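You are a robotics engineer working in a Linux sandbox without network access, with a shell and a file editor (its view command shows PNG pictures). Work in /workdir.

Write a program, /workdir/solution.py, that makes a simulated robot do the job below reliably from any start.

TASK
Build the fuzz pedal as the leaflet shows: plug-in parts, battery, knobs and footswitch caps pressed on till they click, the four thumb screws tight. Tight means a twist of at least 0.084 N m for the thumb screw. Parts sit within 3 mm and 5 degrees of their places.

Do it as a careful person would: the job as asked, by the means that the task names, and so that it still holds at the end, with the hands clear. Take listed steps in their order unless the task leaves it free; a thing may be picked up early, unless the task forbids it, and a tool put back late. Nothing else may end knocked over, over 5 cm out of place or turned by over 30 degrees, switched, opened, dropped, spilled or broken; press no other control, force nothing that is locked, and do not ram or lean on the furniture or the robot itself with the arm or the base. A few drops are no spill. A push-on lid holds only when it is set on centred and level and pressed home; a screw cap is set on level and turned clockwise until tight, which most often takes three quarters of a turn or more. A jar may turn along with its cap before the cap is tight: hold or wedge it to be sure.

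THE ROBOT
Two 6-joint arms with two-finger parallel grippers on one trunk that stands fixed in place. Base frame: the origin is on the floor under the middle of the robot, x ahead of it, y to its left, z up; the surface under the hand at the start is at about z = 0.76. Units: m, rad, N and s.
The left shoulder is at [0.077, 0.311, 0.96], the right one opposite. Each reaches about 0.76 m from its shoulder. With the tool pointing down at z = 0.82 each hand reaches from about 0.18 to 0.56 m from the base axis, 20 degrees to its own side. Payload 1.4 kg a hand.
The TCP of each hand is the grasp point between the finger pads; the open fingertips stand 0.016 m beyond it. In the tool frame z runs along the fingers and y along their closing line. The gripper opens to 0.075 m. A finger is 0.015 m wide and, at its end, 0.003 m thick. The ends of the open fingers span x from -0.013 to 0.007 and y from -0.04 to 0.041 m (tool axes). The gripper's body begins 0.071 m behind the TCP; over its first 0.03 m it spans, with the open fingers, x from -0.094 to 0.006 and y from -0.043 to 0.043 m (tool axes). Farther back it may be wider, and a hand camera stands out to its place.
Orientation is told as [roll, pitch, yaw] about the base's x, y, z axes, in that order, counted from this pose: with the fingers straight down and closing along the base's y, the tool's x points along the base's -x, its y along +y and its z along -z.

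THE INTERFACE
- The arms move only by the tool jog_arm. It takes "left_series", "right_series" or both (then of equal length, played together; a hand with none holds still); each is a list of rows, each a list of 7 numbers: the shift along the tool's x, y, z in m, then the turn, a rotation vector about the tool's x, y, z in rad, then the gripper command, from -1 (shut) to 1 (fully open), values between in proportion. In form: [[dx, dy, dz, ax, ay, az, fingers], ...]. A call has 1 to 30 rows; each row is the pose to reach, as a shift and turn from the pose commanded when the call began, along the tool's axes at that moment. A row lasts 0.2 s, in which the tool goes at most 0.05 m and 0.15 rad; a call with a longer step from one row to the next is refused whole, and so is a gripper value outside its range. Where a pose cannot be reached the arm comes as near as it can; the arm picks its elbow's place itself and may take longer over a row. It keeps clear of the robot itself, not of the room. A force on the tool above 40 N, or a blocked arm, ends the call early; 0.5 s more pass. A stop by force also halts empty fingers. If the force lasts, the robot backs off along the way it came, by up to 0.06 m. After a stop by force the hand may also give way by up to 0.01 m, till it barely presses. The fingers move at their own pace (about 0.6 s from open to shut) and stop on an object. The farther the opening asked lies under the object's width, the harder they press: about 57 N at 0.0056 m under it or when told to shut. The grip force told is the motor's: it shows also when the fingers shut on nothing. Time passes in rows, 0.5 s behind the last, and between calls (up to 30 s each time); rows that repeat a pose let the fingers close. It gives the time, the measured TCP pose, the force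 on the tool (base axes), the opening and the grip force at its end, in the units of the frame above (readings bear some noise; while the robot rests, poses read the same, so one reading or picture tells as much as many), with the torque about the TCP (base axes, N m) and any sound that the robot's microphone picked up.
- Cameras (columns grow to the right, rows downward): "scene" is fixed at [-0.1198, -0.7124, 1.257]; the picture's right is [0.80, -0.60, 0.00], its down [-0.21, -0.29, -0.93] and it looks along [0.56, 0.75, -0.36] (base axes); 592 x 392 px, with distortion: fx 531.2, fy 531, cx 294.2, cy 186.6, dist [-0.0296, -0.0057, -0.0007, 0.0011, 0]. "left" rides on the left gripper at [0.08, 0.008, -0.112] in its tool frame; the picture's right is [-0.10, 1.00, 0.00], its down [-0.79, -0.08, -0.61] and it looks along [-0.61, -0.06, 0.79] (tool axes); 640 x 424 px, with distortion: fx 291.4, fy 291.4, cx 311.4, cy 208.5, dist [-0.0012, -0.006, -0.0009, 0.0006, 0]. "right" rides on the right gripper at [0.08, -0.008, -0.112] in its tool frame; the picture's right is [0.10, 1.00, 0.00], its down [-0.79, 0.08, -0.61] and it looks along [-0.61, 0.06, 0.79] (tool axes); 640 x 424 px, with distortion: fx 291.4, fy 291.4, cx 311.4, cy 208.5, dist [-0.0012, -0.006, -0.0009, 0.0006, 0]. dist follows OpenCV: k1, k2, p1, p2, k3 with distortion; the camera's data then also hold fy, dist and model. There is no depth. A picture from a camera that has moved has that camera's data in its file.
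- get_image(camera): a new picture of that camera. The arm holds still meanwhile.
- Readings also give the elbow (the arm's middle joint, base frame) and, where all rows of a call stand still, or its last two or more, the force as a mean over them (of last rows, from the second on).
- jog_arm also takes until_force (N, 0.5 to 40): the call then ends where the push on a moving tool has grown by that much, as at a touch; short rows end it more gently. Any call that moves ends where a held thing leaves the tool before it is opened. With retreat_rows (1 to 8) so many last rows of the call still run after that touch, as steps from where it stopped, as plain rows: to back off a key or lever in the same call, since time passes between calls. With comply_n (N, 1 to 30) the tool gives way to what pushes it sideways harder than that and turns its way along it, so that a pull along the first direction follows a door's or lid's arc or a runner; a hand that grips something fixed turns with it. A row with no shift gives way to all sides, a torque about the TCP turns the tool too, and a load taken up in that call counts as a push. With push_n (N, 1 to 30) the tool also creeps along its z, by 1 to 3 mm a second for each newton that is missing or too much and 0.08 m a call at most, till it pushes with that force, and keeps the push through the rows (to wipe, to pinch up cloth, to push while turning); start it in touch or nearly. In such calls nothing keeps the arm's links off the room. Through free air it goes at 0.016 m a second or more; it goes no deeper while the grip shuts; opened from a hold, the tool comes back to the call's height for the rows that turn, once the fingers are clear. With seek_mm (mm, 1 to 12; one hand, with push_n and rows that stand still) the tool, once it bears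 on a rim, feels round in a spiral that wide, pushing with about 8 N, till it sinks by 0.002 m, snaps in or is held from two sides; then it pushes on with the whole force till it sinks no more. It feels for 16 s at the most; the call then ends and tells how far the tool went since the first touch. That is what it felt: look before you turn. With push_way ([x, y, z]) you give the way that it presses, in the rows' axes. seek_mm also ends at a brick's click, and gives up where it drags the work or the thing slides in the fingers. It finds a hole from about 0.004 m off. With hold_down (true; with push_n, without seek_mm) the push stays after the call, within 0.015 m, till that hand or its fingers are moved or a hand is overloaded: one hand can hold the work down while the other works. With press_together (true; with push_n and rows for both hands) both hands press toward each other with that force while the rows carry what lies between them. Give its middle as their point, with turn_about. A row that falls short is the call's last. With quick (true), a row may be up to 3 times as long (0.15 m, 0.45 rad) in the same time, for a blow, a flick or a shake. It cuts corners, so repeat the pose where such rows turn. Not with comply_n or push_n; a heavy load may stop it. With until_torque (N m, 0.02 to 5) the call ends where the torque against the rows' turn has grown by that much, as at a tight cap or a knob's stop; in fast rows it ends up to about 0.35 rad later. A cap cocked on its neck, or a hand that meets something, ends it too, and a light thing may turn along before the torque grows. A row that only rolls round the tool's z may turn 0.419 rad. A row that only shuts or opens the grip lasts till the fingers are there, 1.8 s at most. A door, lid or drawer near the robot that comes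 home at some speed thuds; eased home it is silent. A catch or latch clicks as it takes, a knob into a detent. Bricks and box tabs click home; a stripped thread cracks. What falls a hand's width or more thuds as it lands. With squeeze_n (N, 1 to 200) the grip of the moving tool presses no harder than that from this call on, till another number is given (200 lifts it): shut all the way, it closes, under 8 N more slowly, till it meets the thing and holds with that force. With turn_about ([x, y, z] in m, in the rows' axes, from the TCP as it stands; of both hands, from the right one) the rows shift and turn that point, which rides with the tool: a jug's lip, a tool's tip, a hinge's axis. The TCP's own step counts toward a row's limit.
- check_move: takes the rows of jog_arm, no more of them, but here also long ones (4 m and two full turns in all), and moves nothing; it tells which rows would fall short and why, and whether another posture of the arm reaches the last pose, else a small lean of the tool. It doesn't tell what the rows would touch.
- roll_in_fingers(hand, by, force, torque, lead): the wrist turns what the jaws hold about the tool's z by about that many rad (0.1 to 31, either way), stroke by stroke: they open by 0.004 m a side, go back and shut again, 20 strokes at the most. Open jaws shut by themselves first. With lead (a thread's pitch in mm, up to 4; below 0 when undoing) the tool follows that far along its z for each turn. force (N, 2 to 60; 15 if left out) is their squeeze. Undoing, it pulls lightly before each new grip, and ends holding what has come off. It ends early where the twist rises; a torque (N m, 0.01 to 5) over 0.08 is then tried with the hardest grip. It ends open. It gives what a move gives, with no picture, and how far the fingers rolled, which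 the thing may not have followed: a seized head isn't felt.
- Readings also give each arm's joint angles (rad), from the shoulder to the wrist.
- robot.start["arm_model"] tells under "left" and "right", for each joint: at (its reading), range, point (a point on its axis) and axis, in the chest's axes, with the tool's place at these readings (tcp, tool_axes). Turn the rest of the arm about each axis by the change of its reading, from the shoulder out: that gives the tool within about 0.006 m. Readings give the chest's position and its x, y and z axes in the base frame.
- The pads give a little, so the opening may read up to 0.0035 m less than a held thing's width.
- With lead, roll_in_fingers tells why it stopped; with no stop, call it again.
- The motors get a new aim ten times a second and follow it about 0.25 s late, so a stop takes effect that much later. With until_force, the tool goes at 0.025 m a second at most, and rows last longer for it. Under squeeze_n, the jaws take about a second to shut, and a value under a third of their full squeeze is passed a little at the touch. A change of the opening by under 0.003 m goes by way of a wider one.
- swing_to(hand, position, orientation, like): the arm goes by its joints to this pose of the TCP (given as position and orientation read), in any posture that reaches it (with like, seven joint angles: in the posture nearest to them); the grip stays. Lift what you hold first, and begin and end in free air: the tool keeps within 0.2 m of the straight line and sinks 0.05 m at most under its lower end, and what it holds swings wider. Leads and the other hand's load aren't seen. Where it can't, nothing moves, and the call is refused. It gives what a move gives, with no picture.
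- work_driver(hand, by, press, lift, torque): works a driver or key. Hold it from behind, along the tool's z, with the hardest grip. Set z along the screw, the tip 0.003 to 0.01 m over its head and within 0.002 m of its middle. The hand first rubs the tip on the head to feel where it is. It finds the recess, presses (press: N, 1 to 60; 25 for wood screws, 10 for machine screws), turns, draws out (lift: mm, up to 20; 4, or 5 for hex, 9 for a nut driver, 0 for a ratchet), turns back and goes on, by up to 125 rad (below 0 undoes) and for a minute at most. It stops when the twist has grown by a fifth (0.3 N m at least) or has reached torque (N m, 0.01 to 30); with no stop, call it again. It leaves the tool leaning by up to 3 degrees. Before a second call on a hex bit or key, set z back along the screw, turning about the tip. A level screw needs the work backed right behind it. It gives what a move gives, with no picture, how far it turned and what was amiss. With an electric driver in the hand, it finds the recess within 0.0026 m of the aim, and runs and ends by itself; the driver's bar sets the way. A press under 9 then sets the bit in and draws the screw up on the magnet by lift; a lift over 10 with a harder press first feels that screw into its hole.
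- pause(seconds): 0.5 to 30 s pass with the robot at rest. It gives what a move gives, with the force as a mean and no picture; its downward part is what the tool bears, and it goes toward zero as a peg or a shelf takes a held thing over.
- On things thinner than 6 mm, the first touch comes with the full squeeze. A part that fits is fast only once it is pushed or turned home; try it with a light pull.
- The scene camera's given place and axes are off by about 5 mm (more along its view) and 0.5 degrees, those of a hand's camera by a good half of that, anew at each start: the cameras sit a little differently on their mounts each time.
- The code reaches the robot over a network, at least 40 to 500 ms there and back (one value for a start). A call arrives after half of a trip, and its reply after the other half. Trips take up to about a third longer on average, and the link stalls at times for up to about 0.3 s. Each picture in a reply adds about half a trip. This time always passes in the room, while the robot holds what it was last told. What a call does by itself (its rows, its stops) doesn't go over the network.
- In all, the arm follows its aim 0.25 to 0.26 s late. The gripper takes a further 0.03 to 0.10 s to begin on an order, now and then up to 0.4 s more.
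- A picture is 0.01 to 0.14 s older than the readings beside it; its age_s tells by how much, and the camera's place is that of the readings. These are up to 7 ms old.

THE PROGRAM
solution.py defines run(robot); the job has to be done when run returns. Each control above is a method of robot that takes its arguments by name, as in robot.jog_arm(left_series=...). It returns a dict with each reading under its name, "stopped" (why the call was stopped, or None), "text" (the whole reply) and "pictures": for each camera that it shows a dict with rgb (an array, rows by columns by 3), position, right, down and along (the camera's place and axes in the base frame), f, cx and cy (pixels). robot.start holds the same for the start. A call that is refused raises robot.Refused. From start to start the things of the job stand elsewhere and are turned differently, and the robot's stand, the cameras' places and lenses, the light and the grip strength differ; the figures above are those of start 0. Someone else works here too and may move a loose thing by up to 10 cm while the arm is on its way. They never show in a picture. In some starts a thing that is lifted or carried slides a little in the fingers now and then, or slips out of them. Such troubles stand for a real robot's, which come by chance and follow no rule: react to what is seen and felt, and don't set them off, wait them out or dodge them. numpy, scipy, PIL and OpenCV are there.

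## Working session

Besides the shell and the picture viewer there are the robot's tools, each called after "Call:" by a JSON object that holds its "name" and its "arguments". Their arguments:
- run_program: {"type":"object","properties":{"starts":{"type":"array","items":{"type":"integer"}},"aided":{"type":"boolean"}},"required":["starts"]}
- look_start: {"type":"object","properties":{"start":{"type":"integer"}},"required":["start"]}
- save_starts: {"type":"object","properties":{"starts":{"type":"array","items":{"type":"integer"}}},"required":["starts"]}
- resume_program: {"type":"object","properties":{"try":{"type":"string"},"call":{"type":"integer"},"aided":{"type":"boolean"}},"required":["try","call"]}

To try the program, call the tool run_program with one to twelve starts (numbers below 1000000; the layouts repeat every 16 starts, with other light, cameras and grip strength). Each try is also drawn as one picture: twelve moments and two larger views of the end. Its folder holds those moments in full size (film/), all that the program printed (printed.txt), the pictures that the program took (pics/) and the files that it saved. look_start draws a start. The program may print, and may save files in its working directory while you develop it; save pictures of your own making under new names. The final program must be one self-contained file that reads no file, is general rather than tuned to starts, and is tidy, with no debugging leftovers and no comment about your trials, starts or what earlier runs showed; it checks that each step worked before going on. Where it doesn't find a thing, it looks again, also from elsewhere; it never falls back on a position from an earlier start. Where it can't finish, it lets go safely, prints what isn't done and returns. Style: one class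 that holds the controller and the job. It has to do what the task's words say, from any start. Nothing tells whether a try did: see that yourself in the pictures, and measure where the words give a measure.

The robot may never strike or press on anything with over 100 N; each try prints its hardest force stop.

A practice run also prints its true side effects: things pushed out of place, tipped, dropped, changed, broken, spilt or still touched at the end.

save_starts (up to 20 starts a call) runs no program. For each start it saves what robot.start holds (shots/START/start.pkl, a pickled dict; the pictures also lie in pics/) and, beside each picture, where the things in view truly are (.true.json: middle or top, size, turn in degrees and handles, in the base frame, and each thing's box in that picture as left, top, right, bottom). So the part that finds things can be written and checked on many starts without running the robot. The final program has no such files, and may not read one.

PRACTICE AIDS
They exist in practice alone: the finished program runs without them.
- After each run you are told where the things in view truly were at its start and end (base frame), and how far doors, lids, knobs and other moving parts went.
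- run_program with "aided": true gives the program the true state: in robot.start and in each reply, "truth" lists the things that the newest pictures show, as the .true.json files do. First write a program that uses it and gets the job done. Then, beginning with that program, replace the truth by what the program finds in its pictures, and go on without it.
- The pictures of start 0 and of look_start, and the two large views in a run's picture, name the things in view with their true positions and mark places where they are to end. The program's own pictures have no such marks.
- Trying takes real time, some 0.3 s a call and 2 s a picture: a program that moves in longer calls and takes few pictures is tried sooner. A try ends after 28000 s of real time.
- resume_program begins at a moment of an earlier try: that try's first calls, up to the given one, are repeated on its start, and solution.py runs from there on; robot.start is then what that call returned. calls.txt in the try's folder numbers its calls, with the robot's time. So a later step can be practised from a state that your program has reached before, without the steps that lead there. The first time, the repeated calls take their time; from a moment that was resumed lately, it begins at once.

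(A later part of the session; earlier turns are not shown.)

View /workdir/v/a.png

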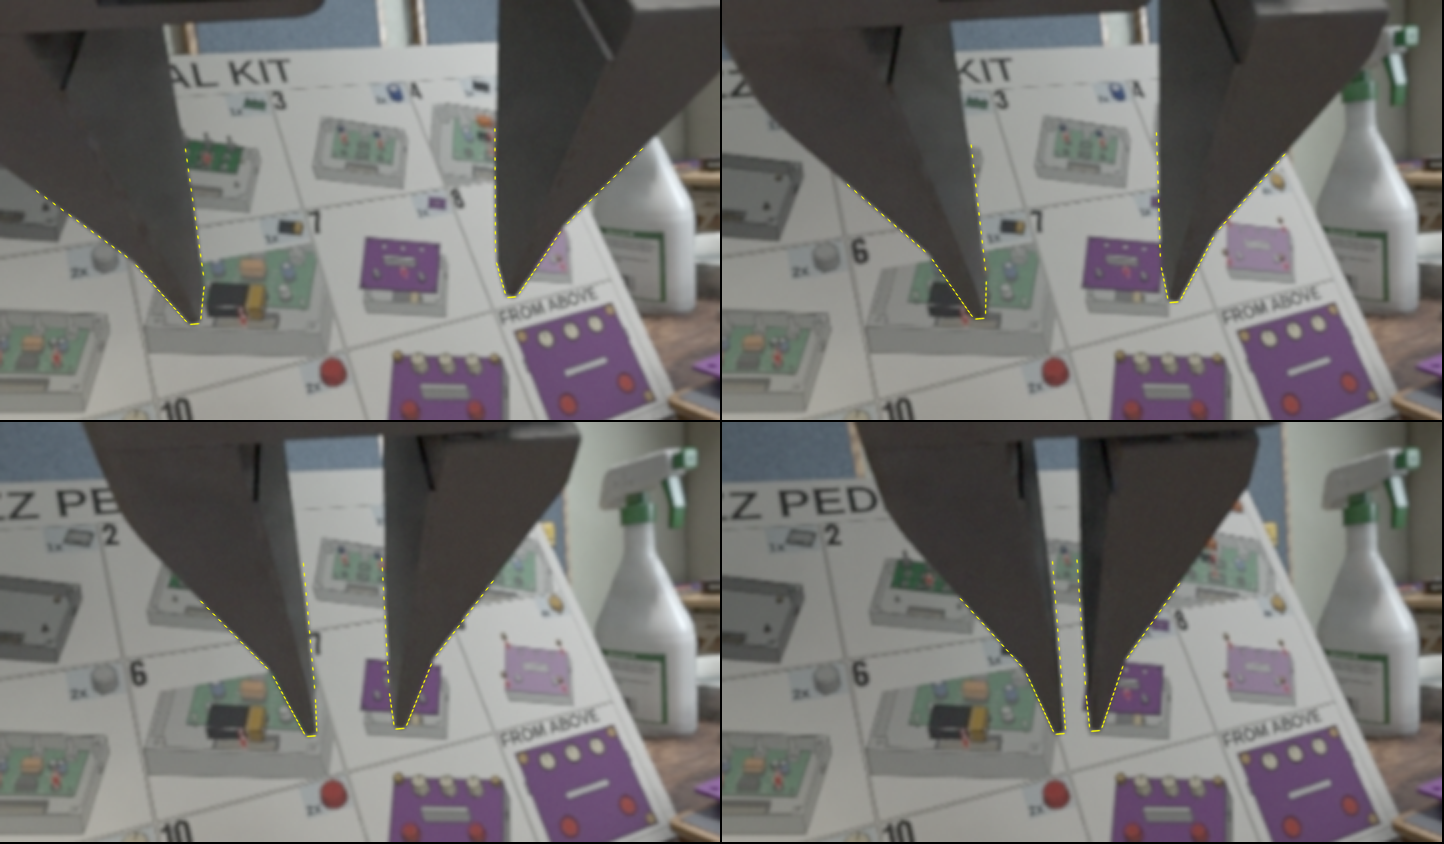

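```bash
cd /workdir
cd dev; python3 f3.py; cat > f4.py <<'E'
from shapefit import *
V=load(15,1.015)
S=make_shape(box(0,0,102,93,-10,0))
ims=[]
for i,c in((12,(0.565,0.178,0.786)),(28,(0.56,-0.218,0.786))):
    best=sorted(V,key=lambda v:-len(seen_marks(v,S,frame(c)).index)+100*np.linalg.norm(v.pose[:3,3]-c))
    ims.append(draw(best[0],[(S,frame(c))],1.7))
a=cv2.imread('../v/a.png')
tile([a]+ims,1,'../v/b.png'); tile(ims,2,'../v/b.png')
E
python3 f4.py
```

```text
/workdir/dev/cam.py:10: RuntimeWarning: overflow encountered in cast
  uv=proj(p,X).reshape(len(xs),len(ys),2).astype(np.float32)
```

View /workdir/v/a.png

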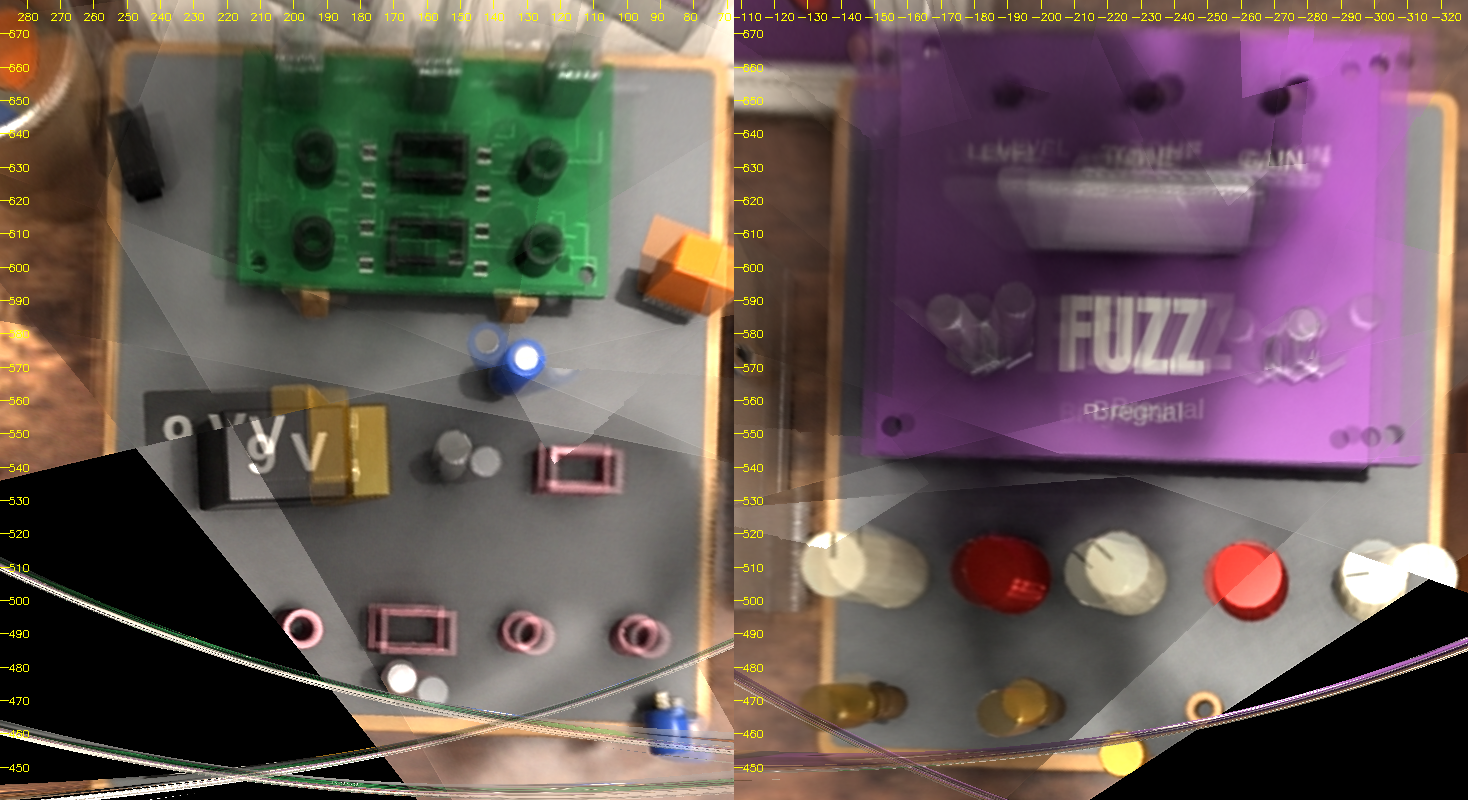

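View /workdir/v/b.png

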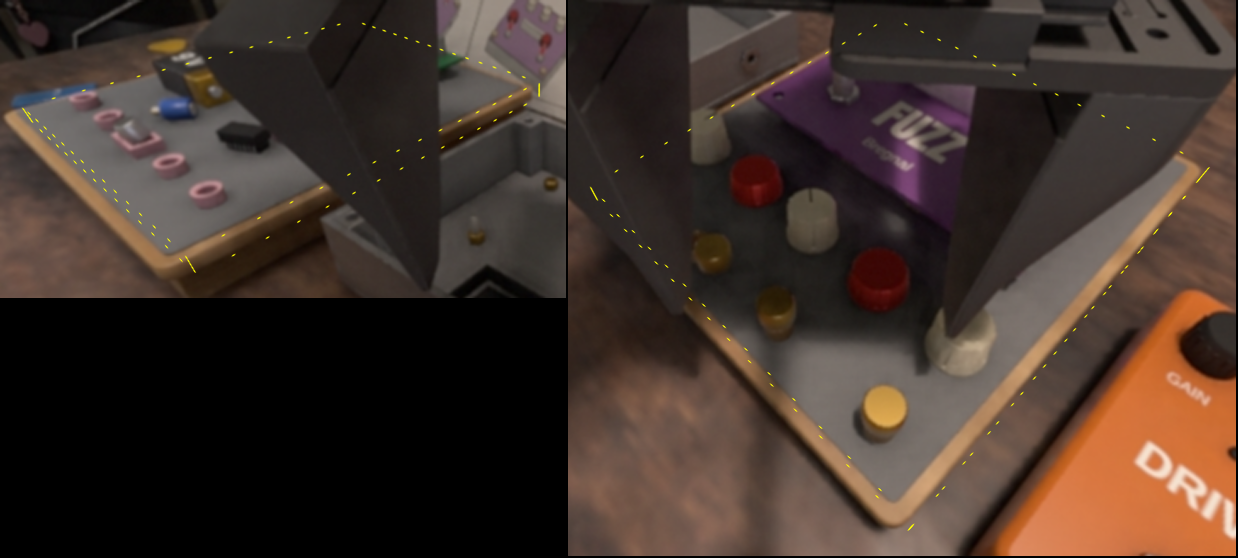

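```bash
cd /workdir/dev; cat > f4.py <<'E'
from shapefit import *
def ltray(mx,my,b,zo,zb,hx,r,ri,h,d1,d2,a,c,wall,x2,y2):
    p=block(0,0,mx+b,my+b,zb,0)+rect(0,0,mx,my,0)+rect(0,0,mx+b,my+b,zo)
    for y in(-d2,-d1,d1,d2): p+=cylinder(hx,y,r,0,h)+circle(hx,y,ri,h)
    for x,y in((hx,0),(x2,y2)): p+=box(x,y,a,c,0,h)+rect(x,y,a-wall,c-wall,h)
    return p
def rtray(mx,my,b,zo,zb):
    return block(0,0,mx+b,my+b,zb,0)+rect(0,0,mx,my,0)+rect(0,0,mx+b,my+b,zo)
ims=[]
for s,sc,cl,cr in((15,1.015,(0.554,0.178),(0.552,-0.2155)),(3,1.018,(0.563,0.163),(0.552,-0.229))):
    V=load(s,sc)
    par=dict(mx=98,my=89,b=4,zo=-1,zb=-6,hx=-70.5,r=6,ri=4,h=4,d1=34,d2=68,a=7,c=12,wall=2,x2=-21.5,y2=-48)
    I=[[V,frame((*cl,0.786))]]; S=fit(ltray,par,I,fixed=('zb','d2'),spreads=(4,4,3,3,2,2,1.5,1,1,0.8,0.7,0.7))
    best=sorted(V,key=lambda v:-len(seen_marks(v,S,I[0][1]).index)+1000*np.linalg.norm(v.pose[:3,3]-I[0][1][:3,3])); ims.append(draw(best[1],[(S,I[0][1])],1.7))
    par=dict(mx=98,my=89,b=4,zo=-1,zb=-6)
    I=[[V,frame((*cr,0.786))]]; S=fit(rtray,par,I,fixed=('zb',),spreads=(4,4,3,3,2,2,1.5,1,1,0.8,0.7,0.7))
    best=sorted(V,key=lambda v:-len(seen_marks(v,S,I[0][1]).index)+100*np.linalg.norm(v.pose[:3,3]-I[0][1][:3,3])); ims.append(draw(best[0],[(S,I[0][1])],1.4))
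tile(ims,2)
E
python3 f4.py
```

```text
{'mx': 99.98, 'my': 89.28, 'b': 5.03, 'zo': -3.19, 'zb': -6.0, 'hx': -73.19, 'r': 5.75, 'ri': 3.47, 'h': 0.81, 'd1': 33.99, 'd2': 68.0, 'a': 6.45, 'c': 10.97, 'wall': -0.05, 'x2': -24.04, 'y2': -48.34} w 0.48 rms 0.55
   [558.14 178.23 787.76] [ 0.02  1.63 -0.1 ]
{'mx': 100.76, 'my': 89.49, 'b': 4.59, 'zo': -0.48, 'zb': -6.0} w 0.48 rms 0.32
   [ 553.58 -215.24  785.27] [-0.11  0.05 -0.27]
{'mx': 98.92, 'my': 90.36, 'b': 4.8, 'zo': -0.82, 'zb': -6.0, 'hx': -71.41, 'r': 4.64, 'ri': 4.71, 'h': 3.69, 'd1': 34.09, 'd2': 68.0, 'a': 5.54, 'c': 10.36, 'wall': -0.04, 'x2': -22.56, 'y2': -47.1} w 0.51 rms 0.57
   [563.68 163.86 786.93] [-0.74 -0.23 -1.79]
{'mx': 100.15, 'my': 89.4, 'b': 4.69, 'zo': -0.81, 'zb': -6.0} w 0.53 rms 0.37
   [ 553.43 -228.59  785.21] [-0.19  0.03 -1.71]
```

View /workdir/v/a.png

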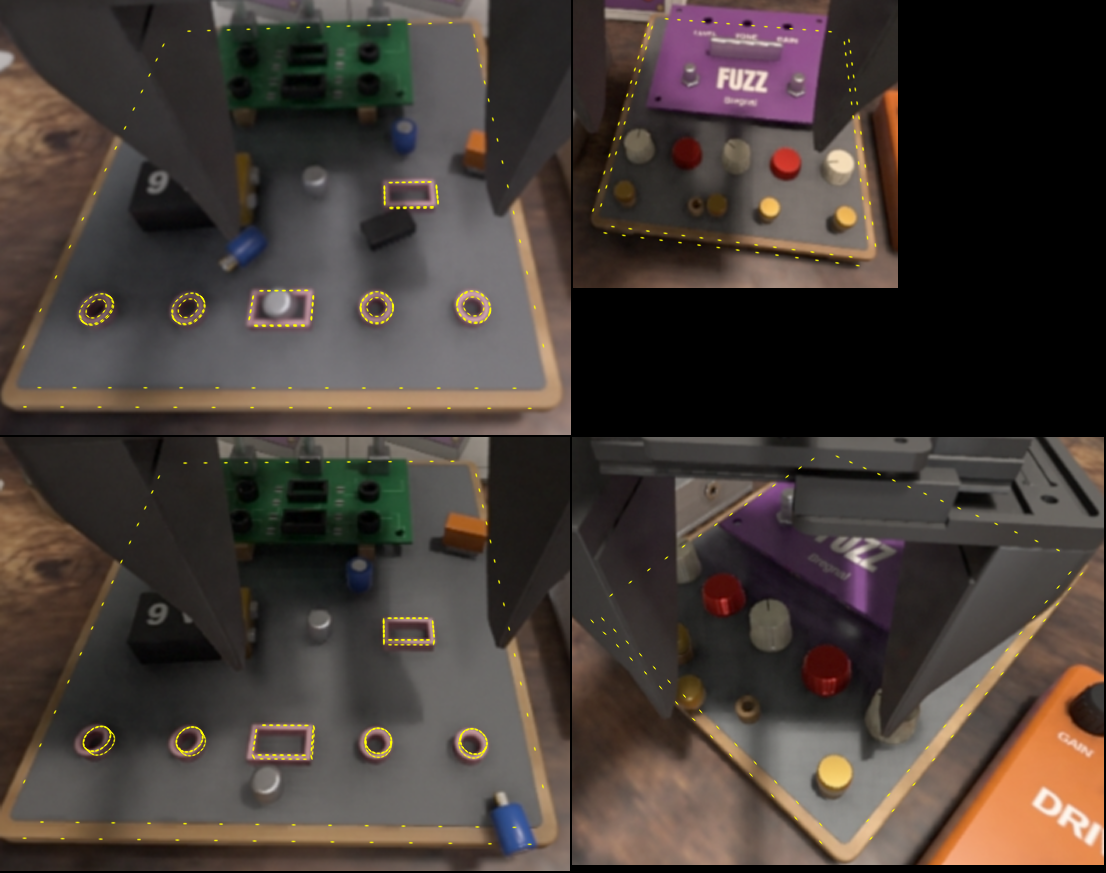

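```bash
cd /workdir/dev; cat > f4.py <<'E'
from shapefit import *
def ltray(mx,my,b,zo,zb,hx,r,ri,h,d1,d2,a,c,wall,x2,y2):
    p=block(0,0,mx+b,my+b,zb,0)+rect(0,0,mx,my,0)+rect(0,0,mx+b,my+b,zo)
    for y in(-d2,-d1,d1,d2): p+=cylinder(hx,y,r,0,h)+circle(hx,y,ri,h)
    for x,y in((hx,0),(x2,y2)): p+=box(x,y,a,c,0,h)+rect(x,y,a-wall,c-wall,h)
    return p
ims=[]
for s,sc,cl,yaw in((15,1.015,(0.558,0.1782),-0.2),(3,1.018,(0.5645,0.1638),-1.79)):
    V=load(s,sc)
    par=dict(mx=100,my=89.4,b=4.7,zo=-0.7,zb=-6,hx=-74,r=5.8,ri=3.7,h=3.5,d1=34,d2=68,a=7,c=12,wall=2,x2=-25,y2=-48)
    I=[[V,frame((*cl,0.7855),about_z(yaw*DEG))]]; S=fit(ltray,par,I,fixed=('zb','d2','zo'),spreads=(1.5,1.5,1,1,1,1,0.8,0.7,0.7),tilt=0.001)
    best=sorted(V,key=lambda v:-len(seen_marks(v,S,I[0][1]).index)+2500*np.linalg.norm(v.pose[:3,3]-I[0][1][:3,3]+(0.05,0,0)))
    for v in best[:2]:
        c=project(v,apply(I[0][1],(-0.06,-0.025,0))).astype(int); ims.append(draw(v,[(S,I[0][1])],4,box=(max(c[0]-90,0),max(c[1]-55,0),c[0]+90,c[1]+55)))
tile(ims,2)
E
python3 f4.py
```

```text
{'mx': 99.68, 'my': 89.86, 'b': 4.79, 'zo': -0.7, 'zb': -6.0, 'hx': -73.98, 'r': 5.02, 'ri': 4.53, 'h': 4.52, 'd1': 33.9, 'd2': 68.0, 'a': 5.82, 'c': 10.64, 'wall': 0.11, 'x2': -24.82, 'y2': -48.36} w 0.43 rms 0.54
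   [558.56 178.48 784.68] [-0.09 -0.04 -0.24]
{'mx': 99.63, 'my': 89.66, 'b': 4.77, 'zo': -0.7, 'zb': -6.0, 'hx': -73.4, 'r': 5.62, 'ri': 3.62, 'h': 5.3, 'd1': 33.97, 'd2': 68.0, 'a': 6.01, 'c': 10.64, 'wall': 0.24, 'x2': -25.18, 'y2': -48.07} w 0.54 rms 0.51
   [564.68 164.69 785.18] [ 0.03  0.04 -1.66]
```

View /workdir/v/a.png

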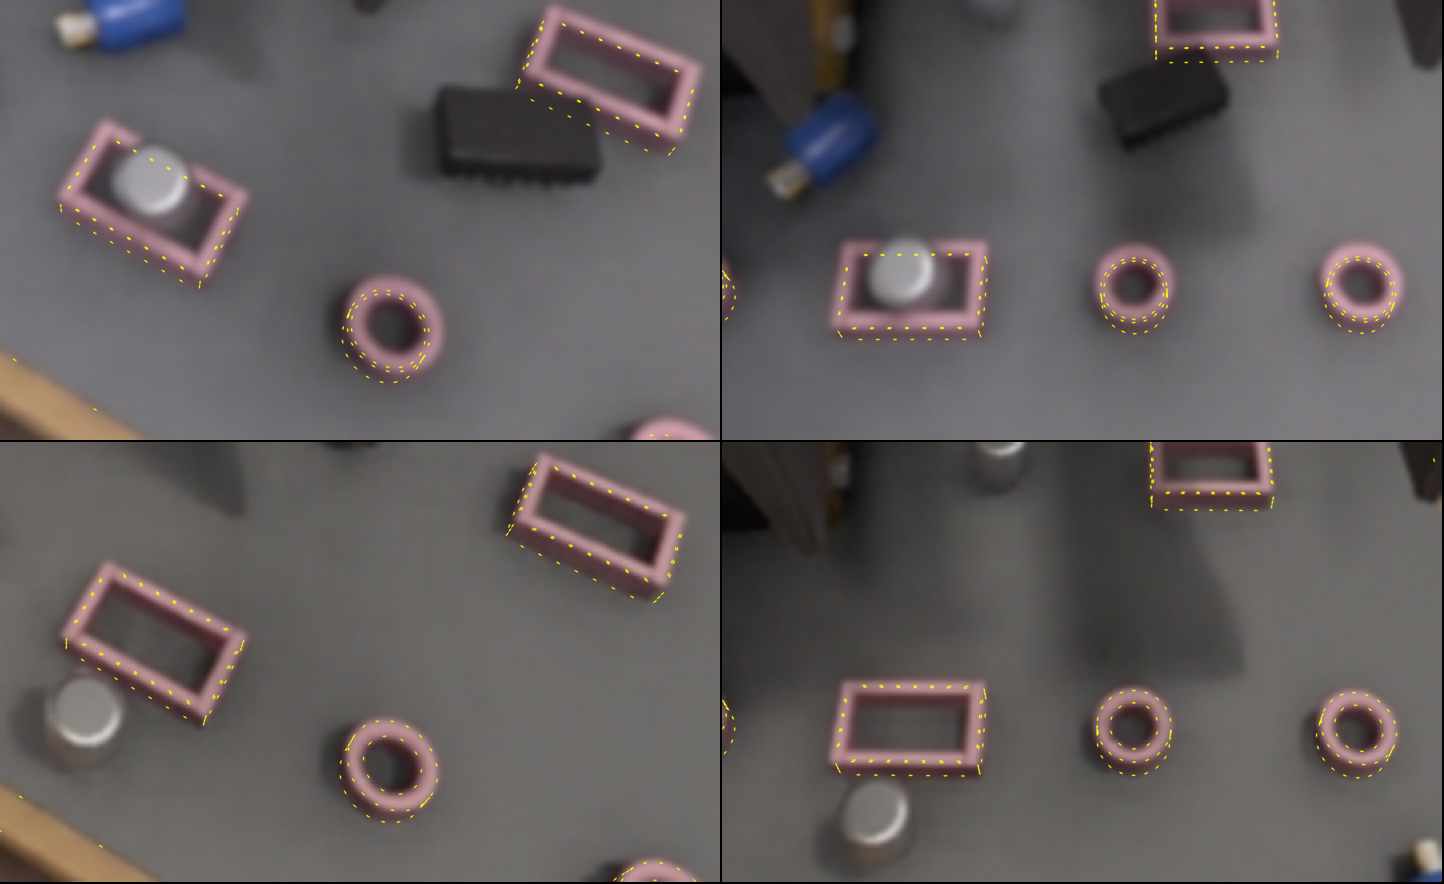

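```bash
cd /workdir
python3 dev/armfit.py 2>&1 | grep -A2 " 1 rms"; python3 - <<'E'
import pickle,numpy as np
np.set_printoptions(linewidth=200,suppress=True,precision=1)
D=[d for d in pickle.load(open('/workdir/runs/006_start3/D.pkl','rb')) if d[0]=='step']
e=np.array([d[-1] for d in D])*1000; got=np.array([d[3]-d[2] for d in D])*1000
for j in range(6):
    print('J',j+1,end=': ')
    for a in(-16,-8,-4,-2,2,4,8,16):
        k=np.abs(e[:,j]-a)<0.1; r=got[k,j]-a; print(f'{a}:{r.mean():.1f}±{r.std():.1f}',end='  ')
    print()
E
```

```text
3 1 rms mm [0.9 1.1 0.6] mrad [2.1 1.9 2.2] gauge [ -4.7  36.2 -25.8  -4.8 -11.   -4.2  28.9]
  L [ 24.4 -23.4 -17.   -2.7  10.2 -51.7   2.7   0.7  -0.5  -4.    0.7   1.2   0.    1.7   2.3   0.4  -4.2   0. ]
  R [-38.8  19.2 -29.1 110.3 -10.5  -0.9   3.    2.4   1.2  -1.3   4.2   1.7   0.    1.6  -5.4  18.6  -0.9   0. ]
--
15 1 rms mm [0.4 0.9 0.5] mrad [1.6 1.9 2.3] gauge [19.  12.5  2.3 -0.1  0.5 -8.3  0.4]
  L [ 24.2  -9.7 -14.2   1.4  58.5 -23.8   1.5   0.5   2.8   0.3   1.1   1.   -0.    1.5   2.6   2.9  -2.7  -0. ]
  R [ -7.8   0.5  -5.7  12.1 -18.2 -30.3   1.7   0.6   6.3  -2.5   0.7  -1.3   0.    1.5   1.5   3.6  -2.    0. ]
--
11 1 rms mm [0.7 1.1 0.4] mrad [2.  1.8 2.6] gauge [ 4.8 32.7 -2.9 -3.9 12.8 -6.1  9. ]
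  L [-27.7  -5.7 -14.2  40.  -26.6 -57.8  -3.5  -1.6   2.5   2.9  -2.6   1.6  -0.    0.9   2.9   4.5   7.2   0. ]
  R [  2.8 -10.9 -13.6   2.7 -20.8  43.5   1.    4.7   6.1   0.7  -1.4  -0.2   0.    1.    3.5   4.1   5.4   0.1]
J 1: -16:-2.3±1.2  -8:0.6±1.3  -4:-0.7±1.0  -2:-3.0±0.3  2:1.9±1.1  4:2.9±1.7  8:2.4±1.7  16:2.9±1.7  
J 2: -16:5.6±2.4  -8:4.6±0.8  -4:2.3±1.7  -2:1.4±1.3  2:2.8±1.8  4:1.9±1.9  8:0.1±4.0  16:2.5±1.6  
J 3: -16:3.5±5.9  -8:-2.0±5.5  -4:-0.0±4.0  -2:-5.7±4.2  2:2.4±2.8  4:-3.4±1.2  8:-0.1±4.7  16:0.5±3.3  
J 4: -16:2.7±3.2  -8:-3.9±3.6  -4:-3.0±5.4  -2:-4.8±4.6  2:8.8±0.0  4:0.7±2.3  8:0.6±3.0  16:-0.0±3.7  
J 5: -16:1.5±2.1  -8:-1.0±1.7  -4:0.4±0.5  -2:-2.7±0.9  2:2.8±2.1  4:1.3±0.9  8:-0.3±1.3  16:-0.1±1.5  
J 6: -16:2.8±1.4  -8:2.2±1.9  -4:0.8±2.1  -2:0.7±0.8  2:2.1±3.1  4:1.0±2.4  8:1.6±2.2  16:0.2±0.0  
```

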